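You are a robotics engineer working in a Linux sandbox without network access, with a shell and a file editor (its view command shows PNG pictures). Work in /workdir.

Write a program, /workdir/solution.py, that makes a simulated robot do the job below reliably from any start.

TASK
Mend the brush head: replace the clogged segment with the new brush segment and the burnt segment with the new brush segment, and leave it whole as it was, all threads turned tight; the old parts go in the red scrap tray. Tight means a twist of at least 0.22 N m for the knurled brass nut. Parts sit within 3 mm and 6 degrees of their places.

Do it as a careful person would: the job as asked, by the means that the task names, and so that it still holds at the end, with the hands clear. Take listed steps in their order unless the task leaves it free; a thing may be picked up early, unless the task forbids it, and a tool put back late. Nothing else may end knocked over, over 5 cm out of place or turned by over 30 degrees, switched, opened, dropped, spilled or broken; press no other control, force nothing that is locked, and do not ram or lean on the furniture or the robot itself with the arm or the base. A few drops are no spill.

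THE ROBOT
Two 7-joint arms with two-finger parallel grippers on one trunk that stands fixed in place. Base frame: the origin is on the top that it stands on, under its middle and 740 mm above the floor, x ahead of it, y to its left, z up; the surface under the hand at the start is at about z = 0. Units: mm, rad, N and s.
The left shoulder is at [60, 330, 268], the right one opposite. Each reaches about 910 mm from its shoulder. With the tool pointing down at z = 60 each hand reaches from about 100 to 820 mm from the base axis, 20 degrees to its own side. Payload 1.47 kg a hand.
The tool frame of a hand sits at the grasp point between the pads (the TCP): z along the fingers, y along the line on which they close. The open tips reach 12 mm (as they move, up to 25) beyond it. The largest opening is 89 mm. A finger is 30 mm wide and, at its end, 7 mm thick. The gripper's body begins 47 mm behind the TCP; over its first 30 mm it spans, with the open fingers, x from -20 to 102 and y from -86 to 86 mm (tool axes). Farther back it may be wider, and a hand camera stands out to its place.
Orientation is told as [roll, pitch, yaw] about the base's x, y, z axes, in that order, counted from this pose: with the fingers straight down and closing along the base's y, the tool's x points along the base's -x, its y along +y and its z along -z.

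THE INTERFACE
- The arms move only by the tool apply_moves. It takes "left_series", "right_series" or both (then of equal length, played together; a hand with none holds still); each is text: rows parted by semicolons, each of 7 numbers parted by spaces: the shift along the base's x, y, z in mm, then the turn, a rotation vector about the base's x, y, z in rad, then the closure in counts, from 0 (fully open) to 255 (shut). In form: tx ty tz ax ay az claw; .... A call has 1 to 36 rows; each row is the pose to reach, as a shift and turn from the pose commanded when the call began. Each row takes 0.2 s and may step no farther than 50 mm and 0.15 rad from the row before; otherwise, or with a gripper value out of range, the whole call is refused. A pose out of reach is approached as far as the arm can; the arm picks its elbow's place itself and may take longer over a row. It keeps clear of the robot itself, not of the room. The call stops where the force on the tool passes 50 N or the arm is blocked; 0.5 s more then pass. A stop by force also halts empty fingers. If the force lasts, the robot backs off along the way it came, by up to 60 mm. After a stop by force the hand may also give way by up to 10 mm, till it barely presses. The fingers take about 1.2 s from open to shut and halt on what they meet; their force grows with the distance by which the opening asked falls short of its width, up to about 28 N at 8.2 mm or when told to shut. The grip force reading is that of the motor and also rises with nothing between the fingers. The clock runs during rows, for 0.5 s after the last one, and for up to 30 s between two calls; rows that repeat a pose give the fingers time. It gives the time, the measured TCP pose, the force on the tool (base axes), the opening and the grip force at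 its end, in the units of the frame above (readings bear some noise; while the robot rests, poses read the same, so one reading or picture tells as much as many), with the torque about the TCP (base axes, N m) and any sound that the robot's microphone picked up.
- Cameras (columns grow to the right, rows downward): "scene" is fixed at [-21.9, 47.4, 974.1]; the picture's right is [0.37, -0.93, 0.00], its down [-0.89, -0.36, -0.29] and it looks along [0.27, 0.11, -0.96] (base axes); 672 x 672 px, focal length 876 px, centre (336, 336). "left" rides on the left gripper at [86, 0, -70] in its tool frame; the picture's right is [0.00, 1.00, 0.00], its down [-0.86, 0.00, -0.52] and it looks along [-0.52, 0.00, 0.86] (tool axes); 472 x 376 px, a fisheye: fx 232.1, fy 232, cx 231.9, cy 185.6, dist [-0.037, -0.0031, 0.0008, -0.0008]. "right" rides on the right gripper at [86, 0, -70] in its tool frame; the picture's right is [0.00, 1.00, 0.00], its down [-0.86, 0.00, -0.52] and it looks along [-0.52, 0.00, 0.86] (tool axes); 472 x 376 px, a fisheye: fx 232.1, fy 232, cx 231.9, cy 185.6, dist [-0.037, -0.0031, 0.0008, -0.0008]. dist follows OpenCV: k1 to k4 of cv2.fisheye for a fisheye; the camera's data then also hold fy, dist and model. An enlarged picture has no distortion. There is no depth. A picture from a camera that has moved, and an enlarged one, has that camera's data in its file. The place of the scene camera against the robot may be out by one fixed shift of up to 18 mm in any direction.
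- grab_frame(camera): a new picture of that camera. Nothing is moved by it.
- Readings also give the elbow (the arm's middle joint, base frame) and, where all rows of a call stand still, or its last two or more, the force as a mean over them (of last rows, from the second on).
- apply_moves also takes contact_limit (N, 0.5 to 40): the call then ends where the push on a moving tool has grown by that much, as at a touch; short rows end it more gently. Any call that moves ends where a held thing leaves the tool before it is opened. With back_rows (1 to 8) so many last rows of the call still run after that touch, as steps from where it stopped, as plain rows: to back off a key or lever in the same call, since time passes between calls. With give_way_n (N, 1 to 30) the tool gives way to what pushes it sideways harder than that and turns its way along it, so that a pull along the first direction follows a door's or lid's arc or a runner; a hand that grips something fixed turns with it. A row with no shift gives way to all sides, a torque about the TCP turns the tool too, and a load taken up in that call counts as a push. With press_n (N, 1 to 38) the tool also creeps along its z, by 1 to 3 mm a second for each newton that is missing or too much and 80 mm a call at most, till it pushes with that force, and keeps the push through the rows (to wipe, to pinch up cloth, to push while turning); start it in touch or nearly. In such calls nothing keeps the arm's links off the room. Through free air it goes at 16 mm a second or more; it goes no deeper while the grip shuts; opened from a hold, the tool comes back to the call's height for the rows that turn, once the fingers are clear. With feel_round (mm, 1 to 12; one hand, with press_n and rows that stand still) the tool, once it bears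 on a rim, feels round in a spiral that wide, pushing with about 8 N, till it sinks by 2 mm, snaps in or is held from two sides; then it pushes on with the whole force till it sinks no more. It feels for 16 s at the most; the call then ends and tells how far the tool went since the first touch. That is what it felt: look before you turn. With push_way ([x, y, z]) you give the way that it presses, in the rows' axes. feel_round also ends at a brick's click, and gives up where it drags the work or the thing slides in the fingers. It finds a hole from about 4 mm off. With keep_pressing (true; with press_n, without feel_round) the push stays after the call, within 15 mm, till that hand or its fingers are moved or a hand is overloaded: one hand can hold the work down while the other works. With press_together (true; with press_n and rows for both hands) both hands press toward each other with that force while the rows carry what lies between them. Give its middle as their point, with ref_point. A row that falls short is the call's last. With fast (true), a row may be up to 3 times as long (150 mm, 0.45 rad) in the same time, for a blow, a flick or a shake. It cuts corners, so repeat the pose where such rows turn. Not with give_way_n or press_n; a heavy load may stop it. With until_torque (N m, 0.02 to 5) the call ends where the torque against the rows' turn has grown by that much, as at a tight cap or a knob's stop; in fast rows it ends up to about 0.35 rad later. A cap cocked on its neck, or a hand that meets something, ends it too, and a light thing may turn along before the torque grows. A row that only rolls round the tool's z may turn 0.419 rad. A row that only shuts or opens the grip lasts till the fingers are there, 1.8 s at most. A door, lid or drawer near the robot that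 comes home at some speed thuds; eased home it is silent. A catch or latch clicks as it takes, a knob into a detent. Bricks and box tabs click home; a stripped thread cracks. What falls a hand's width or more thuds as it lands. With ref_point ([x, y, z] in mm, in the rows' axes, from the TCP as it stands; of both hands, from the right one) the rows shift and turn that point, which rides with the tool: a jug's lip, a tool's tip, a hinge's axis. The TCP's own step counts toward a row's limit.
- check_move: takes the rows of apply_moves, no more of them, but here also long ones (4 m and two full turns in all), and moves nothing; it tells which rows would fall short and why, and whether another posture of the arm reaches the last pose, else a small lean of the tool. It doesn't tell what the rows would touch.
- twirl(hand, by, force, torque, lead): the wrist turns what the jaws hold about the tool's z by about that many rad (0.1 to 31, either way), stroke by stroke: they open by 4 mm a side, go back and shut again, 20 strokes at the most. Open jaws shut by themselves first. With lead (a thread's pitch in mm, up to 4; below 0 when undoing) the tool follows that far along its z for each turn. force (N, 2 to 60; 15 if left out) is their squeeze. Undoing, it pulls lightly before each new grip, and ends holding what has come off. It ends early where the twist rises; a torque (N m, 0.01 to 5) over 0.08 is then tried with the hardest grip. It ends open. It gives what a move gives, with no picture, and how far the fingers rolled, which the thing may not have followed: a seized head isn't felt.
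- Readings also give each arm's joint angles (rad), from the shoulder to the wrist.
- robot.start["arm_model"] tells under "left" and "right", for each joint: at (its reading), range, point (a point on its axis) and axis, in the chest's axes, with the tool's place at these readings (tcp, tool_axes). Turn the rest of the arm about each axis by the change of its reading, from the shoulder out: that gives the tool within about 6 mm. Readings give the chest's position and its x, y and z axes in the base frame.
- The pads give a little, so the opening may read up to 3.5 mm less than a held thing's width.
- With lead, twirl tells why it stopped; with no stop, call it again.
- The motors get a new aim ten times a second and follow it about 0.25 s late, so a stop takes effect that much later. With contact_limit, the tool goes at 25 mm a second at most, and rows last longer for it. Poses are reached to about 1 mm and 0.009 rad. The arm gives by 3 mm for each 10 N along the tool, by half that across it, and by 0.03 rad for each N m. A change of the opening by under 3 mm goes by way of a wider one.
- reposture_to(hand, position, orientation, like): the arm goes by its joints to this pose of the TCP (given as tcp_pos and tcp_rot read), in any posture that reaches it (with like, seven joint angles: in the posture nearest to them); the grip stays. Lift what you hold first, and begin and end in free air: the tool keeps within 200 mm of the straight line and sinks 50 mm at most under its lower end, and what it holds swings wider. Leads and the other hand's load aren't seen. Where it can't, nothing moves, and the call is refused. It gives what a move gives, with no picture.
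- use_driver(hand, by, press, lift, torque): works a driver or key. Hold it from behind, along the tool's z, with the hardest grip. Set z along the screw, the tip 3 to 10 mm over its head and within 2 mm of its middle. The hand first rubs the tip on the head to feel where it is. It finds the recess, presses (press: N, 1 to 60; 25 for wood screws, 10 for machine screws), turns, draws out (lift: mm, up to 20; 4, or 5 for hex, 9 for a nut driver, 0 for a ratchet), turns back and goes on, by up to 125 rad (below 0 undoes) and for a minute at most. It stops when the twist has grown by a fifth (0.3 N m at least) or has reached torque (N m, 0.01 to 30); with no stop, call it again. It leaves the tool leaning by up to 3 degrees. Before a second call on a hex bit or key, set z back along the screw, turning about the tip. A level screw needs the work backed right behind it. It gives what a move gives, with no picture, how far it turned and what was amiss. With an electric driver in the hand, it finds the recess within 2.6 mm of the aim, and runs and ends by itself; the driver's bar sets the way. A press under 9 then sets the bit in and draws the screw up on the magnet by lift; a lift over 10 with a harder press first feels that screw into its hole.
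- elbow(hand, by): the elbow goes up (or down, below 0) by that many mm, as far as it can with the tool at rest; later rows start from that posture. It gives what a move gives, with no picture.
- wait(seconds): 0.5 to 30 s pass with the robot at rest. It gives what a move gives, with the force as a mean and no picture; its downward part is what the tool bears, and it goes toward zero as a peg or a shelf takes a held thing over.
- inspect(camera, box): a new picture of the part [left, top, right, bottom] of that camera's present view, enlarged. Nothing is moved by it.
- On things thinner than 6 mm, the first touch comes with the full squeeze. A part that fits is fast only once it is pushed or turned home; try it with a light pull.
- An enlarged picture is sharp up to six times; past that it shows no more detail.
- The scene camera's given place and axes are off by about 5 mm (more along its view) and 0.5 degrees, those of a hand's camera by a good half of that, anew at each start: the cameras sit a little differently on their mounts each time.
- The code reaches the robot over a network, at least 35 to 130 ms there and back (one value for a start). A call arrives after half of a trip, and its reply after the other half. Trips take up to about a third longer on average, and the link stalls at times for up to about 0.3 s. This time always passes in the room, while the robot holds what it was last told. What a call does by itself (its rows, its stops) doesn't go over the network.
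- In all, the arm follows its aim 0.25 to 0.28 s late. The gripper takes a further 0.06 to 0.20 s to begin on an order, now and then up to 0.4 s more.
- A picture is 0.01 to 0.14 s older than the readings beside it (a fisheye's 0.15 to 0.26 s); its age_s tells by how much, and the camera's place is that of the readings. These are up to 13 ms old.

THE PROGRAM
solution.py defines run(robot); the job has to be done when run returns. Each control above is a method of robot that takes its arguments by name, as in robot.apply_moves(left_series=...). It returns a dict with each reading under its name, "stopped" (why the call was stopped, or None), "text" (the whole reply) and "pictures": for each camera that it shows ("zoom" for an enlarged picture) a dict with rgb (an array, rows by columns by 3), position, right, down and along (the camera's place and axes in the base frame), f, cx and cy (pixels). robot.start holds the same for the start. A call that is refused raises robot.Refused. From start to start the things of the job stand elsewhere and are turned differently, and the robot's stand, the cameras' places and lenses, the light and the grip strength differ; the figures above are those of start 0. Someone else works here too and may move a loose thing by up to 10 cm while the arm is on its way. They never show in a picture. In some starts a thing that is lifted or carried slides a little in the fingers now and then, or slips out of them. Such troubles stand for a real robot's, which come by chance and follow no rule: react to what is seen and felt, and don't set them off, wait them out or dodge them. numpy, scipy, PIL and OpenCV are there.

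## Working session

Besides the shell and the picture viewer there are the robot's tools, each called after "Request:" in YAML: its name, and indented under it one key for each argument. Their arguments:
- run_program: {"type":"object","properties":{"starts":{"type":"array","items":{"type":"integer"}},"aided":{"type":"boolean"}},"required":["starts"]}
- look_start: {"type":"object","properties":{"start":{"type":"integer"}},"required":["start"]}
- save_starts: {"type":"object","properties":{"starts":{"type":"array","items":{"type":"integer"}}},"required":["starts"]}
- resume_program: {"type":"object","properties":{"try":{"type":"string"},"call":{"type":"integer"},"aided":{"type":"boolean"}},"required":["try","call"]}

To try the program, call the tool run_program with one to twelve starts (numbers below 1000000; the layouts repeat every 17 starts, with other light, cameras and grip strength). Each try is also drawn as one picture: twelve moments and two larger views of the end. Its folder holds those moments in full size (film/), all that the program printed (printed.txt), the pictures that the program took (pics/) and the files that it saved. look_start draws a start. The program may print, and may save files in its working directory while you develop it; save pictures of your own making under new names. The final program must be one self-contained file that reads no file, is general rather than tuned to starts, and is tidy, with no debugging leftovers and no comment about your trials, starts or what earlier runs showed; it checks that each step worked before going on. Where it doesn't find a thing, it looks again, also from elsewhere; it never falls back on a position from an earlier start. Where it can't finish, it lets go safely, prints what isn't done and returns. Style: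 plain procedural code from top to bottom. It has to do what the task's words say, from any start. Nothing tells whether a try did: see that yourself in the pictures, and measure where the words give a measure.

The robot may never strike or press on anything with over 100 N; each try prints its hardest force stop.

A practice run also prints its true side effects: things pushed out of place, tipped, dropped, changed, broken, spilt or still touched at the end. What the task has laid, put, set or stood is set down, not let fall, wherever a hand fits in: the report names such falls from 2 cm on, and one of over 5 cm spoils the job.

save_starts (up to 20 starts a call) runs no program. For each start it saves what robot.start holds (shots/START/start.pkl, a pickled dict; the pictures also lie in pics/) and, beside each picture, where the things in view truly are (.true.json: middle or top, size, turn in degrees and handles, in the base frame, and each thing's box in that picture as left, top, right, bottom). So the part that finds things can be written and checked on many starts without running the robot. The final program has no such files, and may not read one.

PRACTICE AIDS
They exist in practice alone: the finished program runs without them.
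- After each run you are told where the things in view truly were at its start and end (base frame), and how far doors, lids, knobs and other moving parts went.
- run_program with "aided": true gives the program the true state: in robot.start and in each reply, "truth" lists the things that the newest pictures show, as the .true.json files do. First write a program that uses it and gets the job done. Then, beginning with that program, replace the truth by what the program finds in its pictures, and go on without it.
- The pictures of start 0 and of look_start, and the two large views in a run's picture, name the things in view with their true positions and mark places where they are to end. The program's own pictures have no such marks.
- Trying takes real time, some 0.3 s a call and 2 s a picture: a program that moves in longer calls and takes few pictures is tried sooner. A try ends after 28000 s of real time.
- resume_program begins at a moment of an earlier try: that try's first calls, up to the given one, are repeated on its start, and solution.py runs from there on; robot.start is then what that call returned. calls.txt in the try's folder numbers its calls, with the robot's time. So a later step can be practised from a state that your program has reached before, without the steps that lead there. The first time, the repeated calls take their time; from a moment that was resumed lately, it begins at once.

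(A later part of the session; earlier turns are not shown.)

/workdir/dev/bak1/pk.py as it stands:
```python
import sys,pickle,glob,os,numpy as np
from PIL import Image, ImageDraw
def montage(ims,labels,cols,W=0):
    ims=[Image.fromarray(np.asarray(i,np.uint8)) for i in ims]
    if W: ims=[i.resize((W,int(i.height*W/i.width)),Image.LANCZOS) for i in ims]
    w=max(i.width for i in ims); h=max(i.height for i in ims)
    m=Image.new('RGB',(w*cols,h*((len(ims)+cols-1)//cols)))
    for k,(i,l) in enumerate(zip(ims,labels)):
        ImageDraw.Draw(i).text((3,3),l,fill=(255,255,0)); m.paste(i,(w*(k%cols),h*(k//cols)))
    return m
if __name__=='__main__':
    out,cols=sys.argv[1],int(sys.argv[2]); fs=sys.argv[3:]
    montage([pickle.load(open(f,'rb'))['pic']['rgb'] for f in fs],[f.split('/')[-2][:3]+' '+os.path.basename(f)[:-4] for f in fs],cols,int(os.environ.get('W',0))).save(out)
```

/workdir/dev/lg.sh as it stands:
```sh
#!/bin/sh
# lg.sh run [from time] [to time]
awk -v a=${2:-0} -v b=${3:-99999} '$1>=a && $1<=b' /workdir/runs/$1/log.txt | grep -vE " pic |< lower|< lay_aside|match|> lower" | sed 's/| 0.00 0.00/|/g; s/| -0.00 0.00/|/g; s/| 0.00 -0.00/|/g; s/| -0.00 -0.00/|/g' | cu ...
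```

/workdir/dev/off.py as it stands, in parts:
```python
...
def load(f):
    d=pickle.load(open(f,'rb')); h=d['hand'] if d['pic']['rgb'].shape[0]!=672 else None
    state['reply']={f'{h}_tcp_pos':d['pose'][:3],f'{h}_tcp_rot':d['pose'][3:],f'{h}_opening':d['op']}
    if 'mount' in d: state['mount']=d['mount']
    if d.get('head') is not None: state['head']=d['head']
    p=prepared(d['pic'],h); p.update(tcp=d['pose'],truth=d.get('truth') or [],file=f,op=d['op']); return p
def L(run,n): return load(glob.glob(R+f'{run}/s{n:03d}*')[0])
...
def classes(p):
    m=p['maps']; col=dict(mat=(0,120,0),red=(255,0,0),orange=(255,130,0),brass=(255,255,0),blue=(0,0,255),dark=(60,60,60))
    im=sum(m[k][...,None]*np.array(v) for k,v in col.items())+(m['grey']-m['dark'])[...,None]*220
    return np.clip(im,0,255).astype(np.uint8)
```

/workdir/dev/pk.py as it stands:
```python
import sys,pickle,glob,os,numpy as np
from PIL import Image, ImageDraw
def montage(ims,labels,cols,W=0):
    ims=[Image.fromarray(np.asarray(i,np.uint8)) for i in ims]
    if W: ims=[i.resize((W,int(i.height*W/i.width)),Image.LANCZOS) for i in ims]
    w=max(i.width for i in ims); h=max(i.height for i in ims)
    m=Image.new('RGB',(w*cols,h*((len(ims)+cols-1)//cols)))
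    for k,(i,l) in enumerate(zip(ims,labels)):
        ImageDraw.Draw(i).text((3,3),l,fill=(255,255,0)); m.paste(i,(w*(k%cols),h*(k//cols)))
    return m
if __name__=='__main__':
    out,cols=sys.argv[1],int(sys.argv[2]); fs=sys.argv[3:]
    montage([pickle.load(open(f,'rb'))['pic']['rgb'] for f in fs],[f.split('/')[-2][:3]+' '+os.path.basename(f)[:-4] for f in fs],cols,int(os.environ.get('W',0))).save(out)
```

Request:
run_program:
  starts: [6001,6002,6003,6004,6005,6006,6007,6008,6009,6010,6011,6012]
  aided: true

```text
start 6001: the program ran to its end; ended at 982 s after 528 calls; force stops 0; side effects: none; picture: runs/036_start6001/film.png
truly, at the start (base frame, mm): brush segment middle [142.0, 244.0, 26.0], turned -51.0 degrees; brush segment middle [317.0, 220.0, 72.0], turned -30.0 degrees; brush segment middle [317.0, 280.0, 72.0], turned 30.0 degrees; brush segment middle [265.0, 310.0, 72.0], turned 90.0 degrees; brush segment middle [300.0, 116.0, 26.0], turned 34.0 degrees; brush segment middle [213.0, 220.0, 72.0], turned -150.0 degrees; clamp disc middle [265.0, 250.0, 63.0], turned -90.0 degrees; steel washer middle [265.0, 250.0, 76.0], turned -90.0 degrees; knurled brass nut middle [265.0, 250.0, 88.0], turned -90.0 degrees; clogged segment middle [265.0, 190.0, 72.0], turned -90.0 degrees; burnt segment middle [213.0, 280.0, 72.0], turned 150.0 degrees; red scrap tray top [283.0, 413.0, 4.0], turned -107.0 degrees; leaflet middle [498.0, 189.0, 133.0], turned -89.0 degrees; thread paste tin middle [535.0, -220.0, 35.0], turned -95.0 degrees; scrap tray middle [283.0, 413.0, 18.0], turned -107.0 degrees; dust mask box middle [535.0, 730.0, 35.0], turned -84.0 degrees
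truly, at the end (base frame, mm): brush segment middle [213.0, 280.0, 72.0], turned 151.0 degrees; brush segment middle [317.0, 220.0, 72.0], turned -29.0 degrees; brush segment middle [317.0, 280.0, 72.0], turned 31.0 degrees; brush segment middle [265.0, 310.0, 72.0], turned 91.0 degrees; brush segment middle [265.0, 190.0, 72.0], turned -90.0 degrees; brush segment middle [213.0, 220.0, 72.0], turned -149.0 degrees; clamp disc middle [265.0, 250.0, 63.0], turned -83.0 degrees; steel washer middle [266.0, 250.0, 76.0], turned -135.0 degrees; knurled brass nut middle [265.0, 250.0, 88.0], turned 162.0 degrees; clogged segment middle [293.0, 449.0, 30.0], turned -108.0 degrees; burnt segment middle [267.0, 376.0, 30.0], turned -108.0 degrees; red scrap tray top [283.0, 413.0, 4.0], turned -107.0 degrees; scrap tray middle [283.0, 413.0, 18.0], turned -107.0 degrees; leaflet middle [498.0, 189.0, 133.0], turned -89.0 degrees
Looking again, as dev drop.
The nut is tight, with a twist of 0.34 N m.
sim time 982

start 6002: the program ran to its end; ended at 752 s after 411 calls; force stops 0; side effects: none; picture: runs/036_start6002/film.png
truly, at the start (base frame, mm): brush segment middle [264.0, -57.0, 26.0], turned 119.0 degrees; brush segment middle [450.0, 73.0, 72.0], turned -75.0 degrees; brush segment middle [493.0, 115.0, 72.0], turned -15.0 degrees; brush segment middle [477.0, 173.0, 72.0], turned 45.0 degrees; brush segment middle [185.0, 113.0, 26.0], turned 55.0 degrees; brush segment middle [377.0, 146.0, 72.0], turned 165.0 degrees; clamp disc middle [435.0, 131.0, 63.0], turned -135.0 degrees; knurled brass nut middle [435.0, 131.0, 88.0], turned -135.0 degrees; clogged segment middle [393.0, 88.0, 72.0], turned -135.0 degrees; burnt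 segment middle [419.0, 189.0, 72.0], turned 105.0 degrees; red scrap tray top [548.0, 236.0, 4.0], turned -25.0 degrees; leaflet middle [582.0, -66.0, 133.0], turned -136.0 degrees; scrap tray middle [548.0, 236.0, 18.0], turned -25.0 degrees
truly, at the end (base frame, mm): brush segment middle [393.0, 89.0, 72.0], turned -135.0 degrees; brush segment middle [450.0, 73.0, 72.0], turned -74.0 degrees; brush segment middle [493.0, 115.0, 72.0], turned -14.0 degrees; brush segment middle [477.0, 173.0, 72.0], turned 46.0 degrees; brush segment middle [419.0, 189.0, 72.0], turned 106.0 degrees; brush segment middle [377.0, 146.0, 72.0], turned 166.0 degrees; clamp disc middle [435.0, 131.0, 63.0], turned -95.0 degrees; knurled brass nut middle [435.0, 131.0, 88.0], turned 21.0 degrees; clogged segment middle [588.0, 216.0, 30.0], turned 156.0 degrees; burnt segment middle [516.0, 249.0, 30.0], turned -114.0 degrees; red scrap tray top [548.0, 236.0, 4.0], turned -25.0 degrees; leaflet middle [582.0, -66.0, 133.0], turned -136.0 degrees; scrap tray middle [548.0, 236.0, 18.0], turned -25.0 degrees
The nut is tight, with a twist of 0.39 N m.
Making room, as the clogged segment could not be found and picked up.
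Going on, although the clogged segment could not be found and picked up.
Making room, as the clogged segment could not be found and picked up.
Going on, although the clogged segment could not be found and picked up.
Stopped: an old segment is not in the tray. Not done: put the old segments in the scrap tray.
sim time 752

start 6003: the program ran to its end; ended at 1054 s after 534 calls; force stops 1, the hardest at 50 N; side effects: none; picture: runs/036_start6003/film.png
truly, at the start (base frame, mm): brush segment middle [347.0, -187.0, 26.0], turned -130.0 degrees; brush segment middle [450.0, 73.0, 72.0], turned -75.0 degrees; brush segment middle [493.0, 115.0, 72.0], turned -15.0 degrees; brush segment middle [477.0, 173.0, 72.0], turned 45.0 degrees; brush segment middle [296.0, -70.0, 26.0], turned -127.0 degrees; brush segment middle [377.0, 146.0, 72.0], turned 165.0 degrees; clamp disc middle [435.0, 131.0, 63.0], turned -135.0 degrees; knurled brass nut middle [435.0, 131.0, 88.0], turned -135.0 degrees; clogged segment middle [393.0, 88.0, 72.0], turned -135.0 degrees; burnt segment middle [419.0, 189.0, 72.0], turned 105.0 degrees; red scrap tray top [517.0, 247.0, 4.0], turned -49.0 degrees; scrap tray middle [517.0, 247.0, 18.0], turned -49.0 degrees; leaflet middle [636.0, 25.0, 133.0], turned -135.0 degrees
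truly, at the end (base frame, mm): brush segment middle [419.0, 189.0, 72.0], turned 106.0 degrees; brush segment middle [450.0, 73.0, 72.0], turned -74.0 degrees; brush segment middle [493.0, 115.0, 72.0], turned -14.0 degrees; brush segment middle [477.0, 173.0, 72.0], turned 46.0 degrees; brush segment middle [393.0, 88.0, 72.0], turned -134.0 degrees; brush segment middle [377.0, 146.0, 72.0], turned 166.0 degrees; clamp disc middle [435.0, 131.0, 63.0], turned -127.0 degrees; steel washer middle [435.0, 131.0, 76.0], turned -99.0 degrees; knurled brass nut middle [435.0, 131.0, 88.0], turned -13.0 degrees; clogged segment middle [499.0, 262.0, 21.0], turned 40.0 degrees; burnt segment middle [551.0, 225.0, 30.0], turned -135.0 degrees; red scrap tray top [517.0, 247.0, 4.0], turned -49.0 degrees; leaflet middle [636.0, 25.0, 133.0], turned -135.0 degrees; scrap tray middle [517.0, 247.0, 18.0], turned -49.0 degrees
Looking again, as dev drop.
Looking again, as dev drop.
Looking again, as dev drop.
Looking again, as dev drop.
Looking again, as dev drop.
Looking again, as dev drop.
The nut is tight, with a twist of 0.39 N m.
sim time 1054

start 6004: the program ran to its end; ended at 1037 s after 543 calls; force stops 0; side effects: none; picture: runs/036_start6004/film.png
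truly, at the start (base frame, mm): brush segment middle [199.0, 99.0, 26.0], turned 158.0 degrees; brush segment middle [317.0, 220.0, 72.0], turned -30.0 degrees; brush segment middle [317.0, 280.0, 72.0], turned 30.0 degrees; brush segment middle [265.0, 310.0, 72.0], turned 90.0 degrees; brush segment middle [325.0, 101.0, 26.0], turned 48.0 degrees; brush segment middle [213.0, 220.0, 72.0], turned -150.0 degrees; clamp disc middle [265.0, 250.0, 63.0], turned -90.0 degrees; steel washer middle [265.0, 250.0, 76.0], turned -90.0 degrees; knurled brass nut middle [265.0, 250.0, 88.0], turned -90.0 degrees; clogged segment middle [265.0, 190.0, 72.0], turned -90.0 degrees; burnt segment middle [213.0, 280.0, 72.0], turned 150.0 degrees; red scrap tray top [299.0, 402.0, 4.0], turned 161.0 degrees; leaflet middle [514.0, 250.0, 133.0], turned -90.0 degrees; scrap tray middle [299.0, 402.0, 18.0], turned 161.0 degrees; thread paste tin middle [535.0, -220.0, 35.0], turned -95.0 degrees
truly, at the end (base frame, mm): brush segment middle [213.0, 280.0, 72.0], turned 151.0 degrees; brush segment middle [317.0, 220.0, 72.0], turned -29.0 degrees; brush segment middle [317.0, 280.0, 72.0], turned 31.0 degrees; brush segment middle [265.0, 310.0, 72.0], turned 91.0 degrees; brush segment middle [265.0, 190.0, 72.0], turned -89.0 degrees; brush segment middle [213.0, 220.0, 72.0], turned -149.0 degrees; clamp disc middle [265.0, 250.0, 63.0], turned -83.0 degrees; steel washer middle [266.0, 250.0, 76.0], turned -79.0 degrees; knurled brass nut middle [265.0, 250.0, 88.0], turned -167.0 degrees; clogged segment middle [264.0, 410.0, 30.0], turned -21.0 degrees; burnt segment middle [333.0, 386.0, 30.0], turned 159.0 degrees; red scrap tray top [299.0, 402.0, 4.0], turned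 161.0 degrees; scrap tray middle [299.0, 402.0, 18.0], turned 161.0 degrees; leaflet middle [514.0, 250.0, 133.0], turned -90.0 degrees
Looking again, as dev drop.
Making room, as the hand cannot get at the brass nut.
Looking again, as dev drop.
Looking again, as the clamp disc did not come off the head.
Looking again, as dev drop.
Taking up a new posture, as the hand cannot reach its place on the head.
The nut is tight, with a twist of 0.33 N m.
sim time 1037

start 6005: the program ran to its end; ended at 576 s after 305 calls; force stops 0; side effects: none; picture: runs/036_start6005/film.png
truly, at the start (base frame, mm): brush segment middle [269.0, 170.0, 26.0], turned -28.0 degrees; brush segment middle [415.0, 38.0, 72.0], turned -75.0 degrees; brush segment middle [457.0, 80.0, 72.0], turned -15.0 degrees; brush segment middle [442.0, 138.0, 72.0], turned 45.0 degrees; brush segment middle [289.0, -157.0, 26.0], turned 42.0 degrees; brush segment middle [342.0, 111.0, 72.0], turned 165.0 degrees; clamp disc middle [400.0, 95.0, 63.0], turned -135.0 degrees; steel washer middle [400.0, 95.0, 76.0], turned -135.0 degrees; knurled brass nut middle [400.0, 95.0, 88.0], turned -135.0 degrees; clogged segment middle [357.0, 53.0, 72.0], turned -135.0 degrees; burnt segment middle [384.0, 153.0, 72.0], turned 105.0 degrees; red scrap tray top [569.0, 237.0, 4.0], turned -135.0 degrees; leaflet middle [555.0, -61.0, 133.0], turned -131.0 degrees; scrap tray middle [569.0, 237.0, 18.0], turned -135.0 degrees
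truly, at the end (base frame, mm): brush segment middle [357.0, 53.0, 72.0], turned -135.0 degrees; brush segment middle [415.0, 38.0, 72.0], turned -75.0 degrees; brush segment middle [458.0, 80.0, 72.0], turned -15.0 degrees; brush segment middle [442.0, 138.0, 72.0], turned 45.0 degrees; brush segment middle [384.0, 154.0, 72.0], turned 105.0 degrees; brush segment middle [341.0, 111.0, 72.0], turned 165.0 degrees; clamp disc middle [400.0, 95.0, 63.0], turned -102.0 degrees; steel washer middle [399.0, 95.0, 76.0], turned -160.0 degrees; knurled brass nut middle [437.0, 171.0, 8.0], turned -45.0 degrees; clogged segment middle [542.0, 209.0, 30.0], turned -135.0 degrees; burnt segment middle [592.0, 259.0, 30.0], turned -135.0 degrees; red scrap tray top [569.0, 237.0, 4.0], turned -135.0 degrees; leaflet middle [555.0, -61.0, 133.0], turned -131.0 degrees
Looking again, as dev drop.
Making room, as the brass nut could not be found and picked up.
Stopped: the brass nut could not be found and picked up. Not done: put disc, washer and nut back and turn the nut tight; put the old segments in the scrap tray.
sim time 576

start 6006: the program ran to its end; ended at 835 s after 427 calls; force stops 0; side effects: none; picture: runs/036_start6006/film.png
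truly, at the start (base frame, mm): brush segment middle [385.0, -21.0, 26.0], turned 2.0 degrees; brush segment middle [450.0, 73.0, 72.0], turned -75.0 degrees; brush segment middle [493.0, 115.0, 72.0], turned -15.0 degrees; brush segment middle [477.0, 173.0, 72.0], turned 45.0 degrees; brush segment middle [229.0, -139.0, 26.0], turned -12.0 degrees; brush segment middle [377.0, 146.0, 72.0], turned 165.0 degrees; clamp disc middle [435.0, 131.0, 63.0], turned -135.0 degrees; knurled brass nut middle [435.0, 131.0, 88.0], turned -135.0 degrees; clogged segment middle [393.0, 88.0, 72.0], turned -135.0 degrees; burnt segment middle [419.0, 189.0, 72.0], turned 105.0 degrees; red scrap tray top [605.0, 272.0, 4.0], turned -135.0 degrees; leaflet middle [536.0, -95.0, 133.0], turned -132.0 degrees
truly, at the end (base frame, mm): brush segment middle [393.0, 88.0, 72.0], turned -135.0 degrees; brush segment middle [450.0, 73.0, 72.0], turned -74.0 degrees; brush segment middle [493.0, 115.0, 72.0], turned -14.0 degrees; brush segment middle [477.0, 173.0, 72.0], turned 46.0 degrees; brush segment middle [419.0, 189.0, 72.0], turned 106.0 degrees; brush segment middle [377.0, 146.0, 72.0], turned 166.0 degrees; clamp disc middle [434.0, 131.0, 63.0], turned -140.0 degrees; steel washer middle [435.0, 130.0, 76.0], turned -133.0 degrees; knurled brass nut middle [435.0, 131.0, 88.0], turned -24.0 degrees; clogged segment middle [576.0, 244.0, 30.0], turned -135.0 degrees; burnt segment middle [635.0, 302.0, 21.0], turned -48.0 degrees; red scrap tray top [605.0, 272.0, 4.0], turned -135.0 degrees; leaflet middle [536.0, -95.0, 133.0], turned -132.0 degrees; scrap tray middle [605.0, 272.0, 18.0], turned -135.0 degrees
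Looking again, as dev drop.
Looking again, as dev drop.
Looking again, as dev drop.
The nut is tight, with a twist of 0.39 N m.
sim time 834

start 6007: the program ran to its end; ended at 838 s after 453 calls; force stops 0; side effects: none; picture: runs/036_start6007/film.png
truly, at the start (base frame, mm): brush segment middle [274.0, -38.0, 26.0], turned -159.0 degrees; brush segment middle [380.0, 2.0, 72.0], turned -75.0 degrees; brush segment middle [422.0, 45.0, 72.0], turned -15.0 degrees; brush segment middle [406.0, 103.0, 72.0], turned 45.0 degrees; brush segment middle [216.0, -95.0, 26.0], turned 103.0 degrees; brush segment middle [306.0, 76.0, 72.0], turned 165.0 degrees; clamp disc middle [364.0, 60.0, 63.0], turned -135.0 degrees; steel washer middle [364.0, 60.0, 76.0], turned -135.0 degrees; knurled brass nut middle [364.0, 60.0, 88.0], turned -135.0 degrees; clogged segment middle [322.0, 18.0, 72.0], turned -135.0 degrees; burnt segment middle [349.0, 118.0, 72.0], turned 105.0 degrees; red scrap tray top [534.0, 202.0, 4.0], turned -135.0 degrees; leaflet middle [534.0, -127.0, 133.0], turned -135.0 degrees; scrap tray middle [534.0, 202.0, 18.0], turned -135.0 degrees
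truly, at the end (base frame, mm): brush segment middle [322.0, 17.0, 72.0], turned -135.0 degrees; brush segment middle [380.0, 2.0, 72.0], turned -75.0 degrees; brush segment middle [422.0, 45.0, 72.0], turned -15.0 degrees; brush segment middle [406.0, 103.0, 72.0], turned 45.0 degrees; brush segment middle [349.0, 118.0, 72.0], turned 105.0 degrees; brush segment middle [306.0, 76.0, 72.0], turned 165.0 degrees; clamp disc middle [180.0, 76.0, 9.0], turned -115.0 degrees; steel washer middle [284.0, -68.0, 4.0], turned 175.0 degrees; knurled brass nut middle [429.0, 103.0, 13.0], turned 53.0 degrees; clogged segment middle [505.0, 174.0, 30.0], turned -135.0 degrees; burnt segment middle [556.0, 224.0, 26.0], turned 45.0 degrees; red scrap tray top [536.0, 202.0, 4.0], turned -136.0 degrees
Looking again, as dev drop.
Looking again, as dev drop.
Looking again, as dev drop.
Making room, as the brass nut could not be found and picked up.
Making room, as the brass nut could not be found and picked up.
Stopped: the brass nut could not be found and picked up. Not done: put disc, washer and nut back and turn the nut tight; put the old segments in the scrap tray.
sim time 838

start 6008: the program ran to its end; ended at 708 s after 383 calls; force stops 0; side effects: none; picture: runs/036_start6008/film.png
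truly, at the start (base frame, mm): brush segment middle [495.0, 65.0, 26.0], turned -17.0 degrees; brush segment middle [380.0, 2.0, 72.0], turned -75.0 degrees; brush segment middle [422.0, 45.0, 72.0], turned -15.0 degrees; brush segment middle [406.0, 103.0, 72.0], turned 45.0 degrees; brush segment middle [215.0, -56.0, 26.0], turned -109.0 degrees; brush segment middle [306.0, 76.0, 72.0], turned 165.0 degrees; clamp disc middle [364.0, 60.0, 63.0], turned -135.0 degrees; knurled brass nut middle [364.0, 60.0, 88.0], turned -135.0 degrees; clogged segment middle [322.0, 18.0, 72.0], turned -135.0 degrees; burnt segment middle [349.0, 118.0, 72.0], turned 105.0 degrees; red scrap tray top [534.0, 202.0, 4.0], turned -135.0 degrees; leaflet middle [538.0, -110.0, 133.0], turned -133.0 degrees; scrap tray middle [534.0, 202.0, 18.0], turned -135.0 degrees
truly, at the end (base frame, mm): brush segment middle [349.0, 118.0, 72.0], turned 106.0 degrees; brush segment middle [380.0, 2.0, 72.0], turned -74.0 degrees; brush segment middle [422.0, 45.0, 72.0], turned -15.0 degrees; brush segment middle [406.0, 102.0, 72.0], turned 46.0 degrees; brush segment middle [322.0, 18.0, 72.0], turned -134.0 degrees; brush segment middle [306.0, 75.0, 72.0], turned 165.0 degrees; clamp disc middle [364.0, 60.0, 63.0], turned -134.0 degrees; steel washer middle [365.0, 60.0, 76.0], turned -132.0 degrees; knurled brass nut middle [364.0, 60.0, 88.0], turned -36.0 degrees; clogged segment middle [505.0, 174.0, 30.0], turned -135.0 degrees; burnt segment middle [554.0, 222.0, 30.0], turned -135.0 degrees; red scrap tray top [534.0, 202.0, 4.0], turned -135.0 degrees; leaflet middle [538.0, -110.0, 133.0], turned -133.0 degrees; scrap tray middle [534.0, 202.0, 18.0], turned -135.0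 degrees
Looking again, as dev drop.
The nut is tight, with a twist of 0.32 N m.
sim time 708

start 6009: the program ran to its end; ended at 395 s after 205 calls; force stops 0; side effects: none; picture: runs/036_start6009/film.png
truly, at the start (base frame, mm): brush segment middle [175.0, 109.0, 26.0], turned 39.0 degrees; brush segment middle [309.0, -68.0, 72.0], turned -75.0 degrees; brush segment middle [351.0, -26.0, 72.0], turned -15.0 degrees; brush segment middle [336.0, 32.0, 72.0], turned 45.0 degrees; brush segment middle [164.0, -59.0, 26.0], turned -85.0 degrees; brush segment middle [236.0, 5.0, 72.0], turned 165.0 degrees; clamp disc middle [293.0, -11.0, 63.0], turned -135.0 degrees; steel washer middle [293.0, -11.0, 76.0], turned -135.0 degrees; knurled brass nut middle [293.0, -11.0, 88.0], turned -135.0 degrees; clogged segment middle [251.0, -53.0, 72.0], turned -135.0 degrees; burnt segment middle [278.0, 47.0, 72.0], turned 105.0 degrees; red scrap tray top [463.0, 131.0, 4.0], turned -135.0 degrees; leaflet middle [492.0, -158.0, 133.0], turned -132.0 degrees; scrap tray middle [463.0, 131.0, 18.0], turned -135.0 degrees
truly, at the end (base frame, mm): brush segment middle [175.0, 109.0, 26.0], turned 39.0 degrees; brush segment middle [309.0, -68.0, 72.0], turned -75.0 degrees; brush segment middle [351.0, -26.0, 72.0], turned -15.0 degrees; brush segment middle [336.0, 32.0, 72.0], turned 45.0 degrees; brush segment middle [216.0, -94.0, 17.0], turned -128.0 degrees; brush segment middle [236.0, 5.0, 72.0], turned 165.0 degrees; clamp disc middle [333.0, 237.0, 9.0], turned -109.0 degrees; steel washer middle [126.0, 29.0, 4.0], turned -135.0 degrees; knurled brass nut middle [270.0, 141.0, 8.0], turned -30.0 degrees; clogged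 segment middle [482.0, 152.0, 30.0], turned -135.0 degrees; burnt segment middle [278.0, 47.0, 72.0], turned 105.0 degrees; red scrap tray top [463.0, 131.0, 4.0], turned -135.0 degrees; leaflet middle [492.0, -158.0, 133.0], turned -132.0 degrees
Looking again, as dev drop.
Looking again, as dev drop.
Looking again, as dev drop.
Making room, as the good segment could not be found and picked up.
Stopped: the good segment could not be found and picked up. Not done: replace the clogged segment; replace the burnt segment; put disc, washer and nut back and turn the nut tight; put the old segments in the scrap tray.
sim time 395

start 6010: the program ran to its end; ended at 757 s after 407 calls; force stops 0; side effects: none; picture: runs/036_start6010/film.png
truly, at the start (base frame, mm): brush segment middle [229.0, -219.0, 26.0], turned -105.0 degrees; brush segment middle [422.0, -115.0, 72.0], turned 15.0 degrees; brush segment middle [380.0, -73.0, 72.0], turned 75.0 degrees; brush segment middle [322.0, -88.0, 72.0], turned 135.0 degrees; brush segment middle [375.0, -262.0, 26.0], turned 168.0 degrees; brush segment middle [349.0, -189.0, 72.0], turned -105.0 degrees; clamp disc middle [364.0, -131.0, 63.0], turned -45.0 degrees; knurled brass nut middle [364.0, -131.0, 88.0], turned -45.0 degrees; clogged segment middle [407.0, -173.0, 72.0], turned -45.0 degrees; burnt segment middle [306.0, -146.0, 72.0], turned -165.0 degrees; red scrap tray top [223.0, 39.0, 4.0], turned -45.0 degrees; leaflet middle [558.0, 2.0, 133.0], turned -51.0 degrees; scrap tray middle [223.0, 39.0, 18.0], turned -45.0 degrees
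truly, at the end (base frame, mm): brush segment middle [306.0, -146.0, 72.0], turned -164.0 degrees; brush segment middle [422.0, -115.0, 72.0], turned 16.0 degrees; brush segment middle [380.0, -73.0, 72.0], turned 76.0 degrees; brush segment middle [322.0, -89.0, 72.0], turned 136.0 degrees; brush segment middle [406.0, -173.0, 72.0], turned -44.0 degrees; brush segment middle [349.0, -189.0, 72.0], turned -104.0 degrees; clamp disc middle [364.0, -130.0, 63.0], turned -34.0 degrees; steel washer middle [364.0, -131.0, 76.0], turned -33.0 degrees; knurled brass nut middle [364.0, -131.0, 88.0], turned 93.0 degrees; clogged segment middle [198.0, 65.0, 30.0], turned -45.0 degrees; burnt segment middle [248.0, 15.0, 30.0], turned -45.0 degrees; red scrap tray top [223.0, 39.0, 4.0], turned -45.0 degrees; leaflet middle [558.0, 2.0, 133.0], turned -51.0 degrees; scrap tray middle [223.0, 39.0, 18.0], turned -45.0 degrees
Looking again, as dev drop.
The nut is tight, with a twist of 0.33 N m.
sim time 756

start 6011: the program ran to its end; ended at 687 s after 397 calls; force stops 0; side effects: none; picture: runs/036_start6011/film.png
truly, at the start (base frame, mm): brush segment middle [214.0, -22.0, 26.0], turned -162.0 degrees; brush segment middle [450.0, 73.0, 72.0], turned -75.0 degrees; brush segment middle [493.0, 115.0, 72.0], turned -15.0 degrees; brush segment middle [477.0, 173.0, 72.0], turned 45.0 degrees; brush segment middle [192.0, 138.0, 26.0], turned -60.0 degrees; brush segment middle [377.0, 146.0, 72.0], turned 165.0 degrees; clamp disc middle [435.0, 131.0, 63.0], turned -135.0 degrees; knurled brass nut middle [435.0, 131.0, 88.0], turned -135.0 degrees; clogged segment middle [393.0, 88.0, 72.0], turned -135.0 degrees; burnt segment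 middle [419.0, 189.0, 72.0], turned 105.0 degrees; red scrap tray top [605.0, 272.0, 4.0], turned -135.0 degrees; leaflet middle [607.0, -24.0, 133.0], turned -141.0 degrees; scrap tray middle [605.0, 272.0, 18.0], turned -135.0 degrees
truly, at the end (base frame, mm): brush segment middle [419.0, 189.0, 72.0], turned 106.0 degrees; brush segment middle [450.0, 73.0, 72.0], turned -74.0 degrees; brush segment middle [493.0, 115.0, 72.0], turned -14.0 degrees; brush segment middle [477.0, 173.0, 72.0], turned 46.0 degrees; brush segment middle [393.0, 88.0, 72.0], turned -134.0 degrees; brush segment middle [377.0, 146.0, 72.0], turned 166.0 degrees; clamp disc middle [435.0, 130.0, 63.0], turned -95.0 degrees; steel washer middle [434.0, 131.0, 76.0], turned -148.0 degrees; knurled brass nut middle [435.0, 131.0, 88.0], turned -57.0 degrees; clogged segment middle [626.0, 293.0, 30.0], turned -134.0 degrees; burnt segment middle [583.0, 248.0, 30.0], turned -135.0 degrees; red scrap tray top [605.0, 272.0, 4.0], turned -135.0 degrees; leaflet middle [607.0, -24.0, 133.0], turned -141.0 degrees; scrap tray middle [605.0, 272.0, 18.0], turned -135.0 degrees
Looking again, as dev drop.
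The nut is tight, with a twist of 0.36 N m.
sim time 687

start 6012: the program ran to its end; ended at 744 s after 397 calls; force stops 0; side effects: none; picture: runs/036_start6012/film.png
truly, at the start (base frame, mm): brush segment middle [292.0, 69.0, 26.0], turned -108.0 degrees; brush segment middle [450.0, 73.0, 72.0], turned -75.0 degrees; brush segment middle [493.0, 115.0, 72.0], turned -15.0 degrees; brush segment middle [477.0, 173.0, 72.0], turned 45.0 degrees; brush segment middle [282.0, -142.0, 26.0], turned -107.0 degrees; brush segment middle [377.0, 146.0, 72.0], turned 165.0 degrees; clamp disc middle [435.0, 131.0, 63.0], turned -135.0 degrees; steel washer middle [435.0, 131.0, 76.0], turned -135.0 degrees; knurled brass nut middle [435.0, 131.0, 88.0], turned -135.0 degrees; clogged segment middle [393.0, 88.0, 72.0], turned -135.0 degrees; burnt segment middle [419.0, 189.0, 72.0], turned 105.0 degrees; red scrap tray top [526.0, 259.0, 4.0], turned 164.0 degrees; scrap tray middle [526.0, 259.0, 18.0], turned 164.0 degrees; leaflet middle [645.0, 20.0, 133.0], turned -131.0 degrees
truly, at the end (base frame, mm): brush segment middle [393.0, 88.0, 72.0], turned -135.0 degrees; brush segment middle [450.0, 73.0, 72.0], turned -74.0 degrees; brush segment middle [493.0, 115.0, 72.0], turned -14.0 degrees; brush segment middle [477.0, 173.0, 72.0], turned 46.0 degrees; brush segment middle [419.0, 189.0, 72.0], turned 106.0 degrees; brush segment middle [377.0, 146.0, 72.0], turned 166.0 degrees; clamp disc middle [435.0, 131.0, 63.0], turned -95.0 degrees; steel washer middle [434.0, 130.0, 76.0], turned 175.0 degrees; knurled brass nut middle [435.0, 131.0, 88.0], turned 49.0 degrees; clogged segment middle [567.0, 245.0, 30.0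], turned 165.0 degrees; burnt segment middle [493.0, 266.0, 30.0], turned -105.0 degrees; red scrap tray top [526.0, 259.0, 4.0], turned 164.0 degrees; leaflet middle [645.0, 20.0, 133.0], turned -131.0 degrees; scrap tray middle [526.0, 259.0, 18.0], turned 164.0 degrees
Looking again, as the washer slipped out of the fingers.
The nut is tight, with a twist of 0.40 N m.
sim time 744
```

```bash
cd /workdir; W=170 dev/lg.sh 036_start6002 150 260 | grep -v fit_edges | head -40; grep -E "pic .*scrap" runs/036_start6002/log.txt;  W=170 dev/lg.sh 036_start6005 470 | grep -v fit_edges | head -40; python3 dev/pk.py pics/a.png 4 runs/036_start6002/*scrap.pkl $(ls runs/036_start6005/*.pkl | tail -9 | head -2) $(ls runs/036_start6007/*.pkl | tail -6 | head -2) $(ls runs/036_start6009/*.pkl | tail -8 | head -2)
```

```text
  151   let_go brass nut bench [362.3 267.0 0.0 | -1.57]
  151 > pick_from_head washer
  158  go_to_best 80 -> [434.3 131.0 97.9 | 2.75] wrist 0.1 span 424
  163  feel 98.40 5.00 8 -> False z 97.90 F [0.4, 0.7, 0.5] op 37.80
  165  close_on washer True op 25.60 [434.3 130.6 98.0 | 2.74] wrist 0.09
  165 > lay_aside washer left
  171  go_to_best 96 -> [354.3 3.0 25.9 | 1.70] wrist -0.6 span 440
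  178   feel 0.90 4.00 41 -> True z 25.80 F [0.1, 0.1, -0.2] op 25.60
  182   let_go washer bench [354.3 3.0 0.0 | -1.05]
  182 > pick_from_head clamp disc
  185  go_to_best 80 -> [434.3 131.0 83.8 | 1.96] wrist -0.7 span 424
  191  feel 84.30 5.00 8 -> False z 84.40 F [-0.2, 0.2, -0.6] op 52.20
  193  close_on clamp disc True op 40.00 [434.4 131.2 84.1 | 0.00 0.01 1.96] wrist -0.69
  193 > lay_aside clamp disc left
  200  go_to_best 96 -> [394.3 379.0 29.8 | 3.01] wrist -0.3 span 338
  206   feel 4.80 4.00 41 -> True z 30.30 F [0.4, -1.3, 1.1] op 40.00
  211   let_go clamp disc bench [394.3 379.0 0.0 | 1.05]
  211 > measure_pockets
  216 > pick_from_head clogged segment
  222  go_to_best 300 -> [387.7 84.3 93.0 | -2.35] wrist 1.4 span 410
  227  feel 93.50 5.00 8 -> False z 93.50 F [-0.3, -1.1, 0.6] op 45.00
  234  close_on clogged segment True op 31.90 [387.5 83.8 93.1 | -2.35] wrist 1.43
  234 > scrap clogged segment
  241  go_to_best 24 -> [573.4 222.8 51.0 | 2.72] wrist -0.2 span 524
  241  > follow_tray
  241   find_tray [553.7 231.2 0.0 | 2.72] TRUE-err [5.7, -4.8] z18.0 dyaw -179.0
  241  < follow_tray True
  249   feel 26.00 4.00 41 -> True z 51.10 F [-0.1, 0.3, -0.3] op 31.90
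  253   let_go clogged segment tray [581.1 219.0 4.0 | 2.72]
  253  locate clogged segment False [581.1 219.0 4.0 | 2.72] TRUE-err [-1.4, 0.6] z30.0 dyaw 0.0
  253 < scrap True
  253 > pick_from_bench good segment left
  253  > search good segment
  260   go_to_best 24 -> [260.0 -50.2 170.0 | 2.72] wrist 0.7 span 430
  260   locate good segment True [261.2 -51.5 0.0 | 2.09] TRUE-err [0.1, 0.3] z26.0 dyaw 1.0
  260  < search True
  253  pic 8 scrap
  352  pic 15 scrap
  481  < centre_over_stud [398.5 95.2 97.9 | 2.54]
  484  feel 93.90 5.00 -> True z 116.00 F [0.0, 0.6, -0.1] op 28.00
  484  REPLY apply_moves {'press_n': 10, 'feel_round': 4} stopped= stopped in row 3 (left hand): it sank and bears again, or is held from two sides; the commanded pose is
  492  feel_round [400.4 94.1 99.2 | 0.01 -0.01 2.52]
  494  feel 93.90 5.00 -> True z 97.50 F [0.0, -0.2, 0.0] op 28.00
  497  let_go washer head [398.5 95.2 72.0 | 0.00]
  497  > sits washer
  501  < sits True
  501 < put_on_stud True
  501 > pick_from_bench brass nut left
  506  go_to_best 80 -> [374.5 247.2 26.0 | -2.36] wrist 1.0 span 325
  510  locate brass nut True [373.4 246.1 0.0 | 0.00] TRUE-err [-0.6, 0.1] z8.0 dyaw 17.0
  514  feel 26.50 5.00 8 -> False z 26.80 F [-0.1, 0.6, 0.4] op 46.30
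  519  close_on brass nut True op 34.00 [373.5 246.4 26.0 | -2.36] wrist 1.05
  519 > start_nut brass nut
  519  > centre_over_stud brass nut 89.00 2.50
  522   FORCED DROP brass nut [373.4 247.5 133.4 | 3.93] r 154.35
  522   REPLY apply_moves {} stopped= None | heard: thud
  523  ! centre_over_stud Dropped dev drop
  523 ! start_nut Dropped dev drop
  523 > go_after brass nut
  526  > look_on_head brass nut
  546   find_on_head brass nut None ((knurled brass nut, (437.00, 171.00, 8.00)))
  546 > pick_from_bench brass nut left
  546  > search brass nut
  550   go_to_best 24 -> [374.2 246.2 170.0 | 0.44] wrist -2.4 span 325
  550   locate brass nut False [374.2 246.2 0.0 | 0.00] TRUE-err [-62.8, 75.2] z8.0 dyaw 45.0
  560   go_to_best 24 -> [437.7 275.7 260.0 | 3.58] wrist 0.6 span 382
  563   go_to_best 24 -> [435.2 169.9 170.0 | 3.58] wrist 0.8 span 408
  563   locate brass nut True [435.6 170.8 0.0 | 0.00] TRUE-err [-1.4, -0.2] z8.0 dyaw 45.0
  563  < search True
  563  go_to_best 80 -> None 
  563  > take_turn right
  570  go_to_best 80 -> None 
  570  > take_turn left
  576  go_to_best 80 -> None 
  576 ! pick_from_bench HemmedIn the brass nut could not be found and picked up
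  576 > clear_way brass nut
  576 < clear_way False
  576 > stand_back
```

View /workdir/pics/a.png

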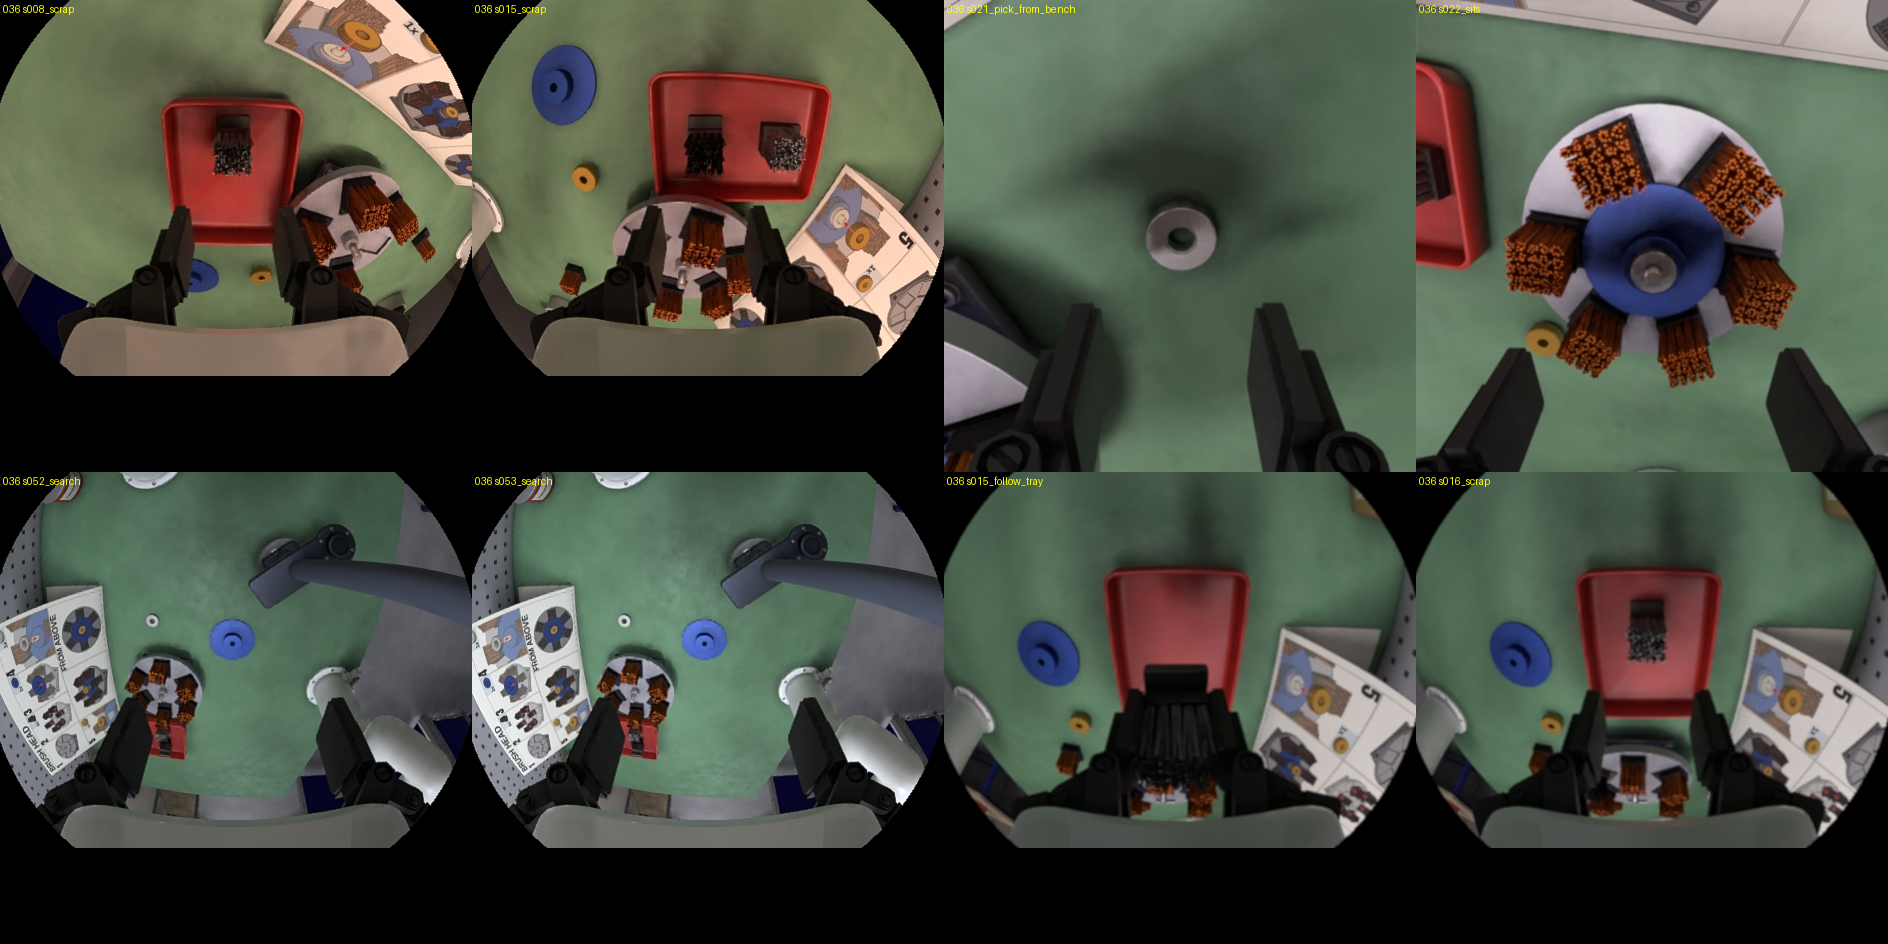

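```bash
cd /workdir; W=150 dev/lg.sh 036_start6009 300 | grep -v fit_edges | head -50; W=150 dev/lg.sh 036_start6007 520 640 | grep -v fit_edges | head -30; cat > dev/t6.py <<'EOF'
exec(open('/workdir/dev/off.py').read())
ims=[]
p=L('036_start6002',8); ims+=[cv2.resize(a[60:260,130:330],(472,472)) for a in (p['rgb'],classes(p))]
print(np.percentile(p['maps']['value'],75), p['rgb'][120:175:6,232], p['rgb'][200,232], p['rgb'][140,205])
for f in sorted(glob.glob(R+'036_start6005/*closely*'))[-1:]+sorted(glob.glob(R+'036_start6007/*closely*'))[-8:-5]+sorted(glob.glob(R+'036_start6009/*closely*'))[-2:]: ims.append(load(f)['rgb']); print(f)
montage(ims,['']*10,4).save('/workdir/pics/a.png')
EOF
python3 dev/t6.py
```

```text
  301  go_to_best 20 -> [438.3 107.1 41.3 | -2.36] wrist 1.3 span 439
  304  locate clogged segment True [435.1 104.3 49.0 | 3.14 0.00 0.79] TRUE-err [4.4, 5.6] z30.0 dyaw -180.0
  310  feel 41.82 5.00 8 -> False z 41.60 F [-0.5, 0.0, -0.4] op 62.00
  311  close_on clogged segment True op 34.10 [434.8 104.3 41.7 | -2.36] wrist 1.33
  311 > scrap clogged segment
  316  go_to_best 24 -> [483.1 151.1 45.3 | -2.36] wrist 1.2 span 459
  316  > follow_tray
  316   find_tray [460.7 129.8 0.0 | 0.79] TRUE-err [-2.3, -1.2] z18.0 dyaw -180.0
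  316  < follow_tray True
  324   feel 20.32 4.00 41 -> True z 41.70 F [-1.0, 0.6, 0.5] op 34.10
  329   let_go clogged segment tray [483.4 152.4 53.0 | 3.14 0.00 0.79]
  329  locate clogged segment True [475.0 144.8 0.0 | 0.79] TRUE-err [-2.8, -2.9] z30.0 dyaw -180.0
  329 < scrap True
  329 > pick_from_bench good segment left
  329  > search good segment
  336   go_to_best 24 -> [164.3 -66.9 170.0 | 3.93] wrist 2.1 span 410
  336   locate good segment True [163.0 -66.8 0.0 | 4.71] TRUE-err [-1.6, -1.9] z26.0 dyaw -5.0
  336  < search True
  340  go_to_best 300 -> [163.0 -66.8 47.0 | -1.57] wrist 2.9 span 410
  344  locate good segment True [162.9 -66.8 0.0 | 4.71] TRUE-err [-1.7, -1.8] z26.0 dyaw -5.0
  348  feel 47.50 5.00 8 -> False z 47.60 F [-0.5, 0.2, -0.8] op 45.30
  350  close_on good segment True op 31.90 [162.7 -67.3 48.0 | -1.57] wrist 2.89
  350 > seat_segment good segment
  354  FORCED DROP good segment [165.6 -66.4 161.9 | 4.69] r 139.26
  355 ! seat_segment Dropped dev drop
  355 > go_after good segment
  358  > look_on_head good segment
  376   find_on_head good segment None list8
  376 > pick_from_bench good segment left
  376  > search good segment
  380   go_to_best 24 -> [165.6 -66.8 170.0 | 0.07] wrist -1.8 span 411
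  380   locate good segment True [192.6 -83.1 16.0 | 0.00 1.56 5.63] TRUE-err [-19.7, 15.6] z17.0 dyaw 90.5
  380  < search True
  380  go_to_best 11 -> None 
  380  > take_turn right
  389  go_to_best 11 -> None 
  389  > take_turn left
  395  go_to_best 11 -> None 
  395 ! pick_from_bench HemmedIn the good segment could not be found and picked up
  395 > clear_way good segment
  395 < clear_way False
  395 > stand_back
  520  < sits True
  520 < put_on_stud True
  520 > pick_from_bench brass nut left
  525  go_to_best 80 -> [339.5 212.9 26.0 | -2.36] wrist 1.2 span 303
  529  locate brass nut True [338.8 213.1 0.0 | 0.00] TRUE-err [-0.2, 1.1] z8.0 dyaw 18.0
  534  feel 26.50 5.00 8 -> False z 26.50 F [-0.4, -0.2, 0.0] op 45.60
  536  close_on brass nut True op 34.00 [338.8 213.2 26.2 | -2.36] wrist 1.18
  536 > start_nut brass nut
  536  > centre_over_stud brass nut 89.00 2.50
  539   FORCED DROP brass nut [338.4 213.4 162.0 | 3.93] r 154.57
  539   REPLY apply_moves {} stopped= None | heard: thud
  540  ! centre_over_stud Dropped dev drop
  540 ! start_nut Dropped dev drop
  540 > go_after brass nut
  543  > look_on_head brass nut
  561   find_on_head brass nut None ((knurled brass nut, (429.00, 103.00, 13.00)))
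  561 > pick_from_bench brass nut left
  561  > search brass nut
  565   go_to_best 24 -> [338.7 213.5 170.0 | 0.32] wrist -2.4 span 302
  565   locate brass nut False [338.7 213.5 0.0 | 0.00] TRUE-err [-90.3, 110.5] z13.0 dyaw -53.0
  575   go_to_best 24 -> [405.3 235.2 260.0 | 3.46] wrist 0.6 span 358
  578   go_to_best 24 -> [428.1 103.9 170.0 | 3.46] wrist 0.9 span 432
  578   locate brass nut False [338.7 213.5 0.0 | 0.00] TRUE-err [-90.3, 110.5] z13.0 dyaw -53.0
  584   go_to_best 24 -> [317.1 280.1 380.0 | 5.03] wrist 2.1 span 262
  594   go_to_best 24 -> [360.3 146.9 380.0 | 8.17] wrist -0.7 span 352
  594  < search False
  594  > take_turn right
  600  > search brass nut
  604   go_to_best 24 -> [338.7 213.5 170.0 | 2.48] wrist -1.8 span 611
  604   locate brass nut False [338.7 213.5 0.0 | 0.00] TRUE-err [-90.3, 110.5] z13.0 dyaw -53.0
133.19583 [[ 30  19  15]
 [ 18   6   4]
 [ 38  14  11]
 [ 43  17  15]
 [ 47  31  27]
 [ 35  27  25]
 [ 20  13  11]
 [ 41  34  30]
 [ 90  77  72]
 [149  89  80]] [186  59  52] [100  29  25]
/workdir/runs/036_start6005/s029_look_closely.pkl
/workdir/runs/036_start6007/s031_look_closely.pkl
/workdir/runs/036_start6007/s033_look_closely.pkl
/workdir/runs/036_start6007/s036_look_closely.pkl
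/workdir/runs/036_start6009/s017_look_closely.pkl
/workdir/runs/036_start6009/s022_look_closely.pkl
```

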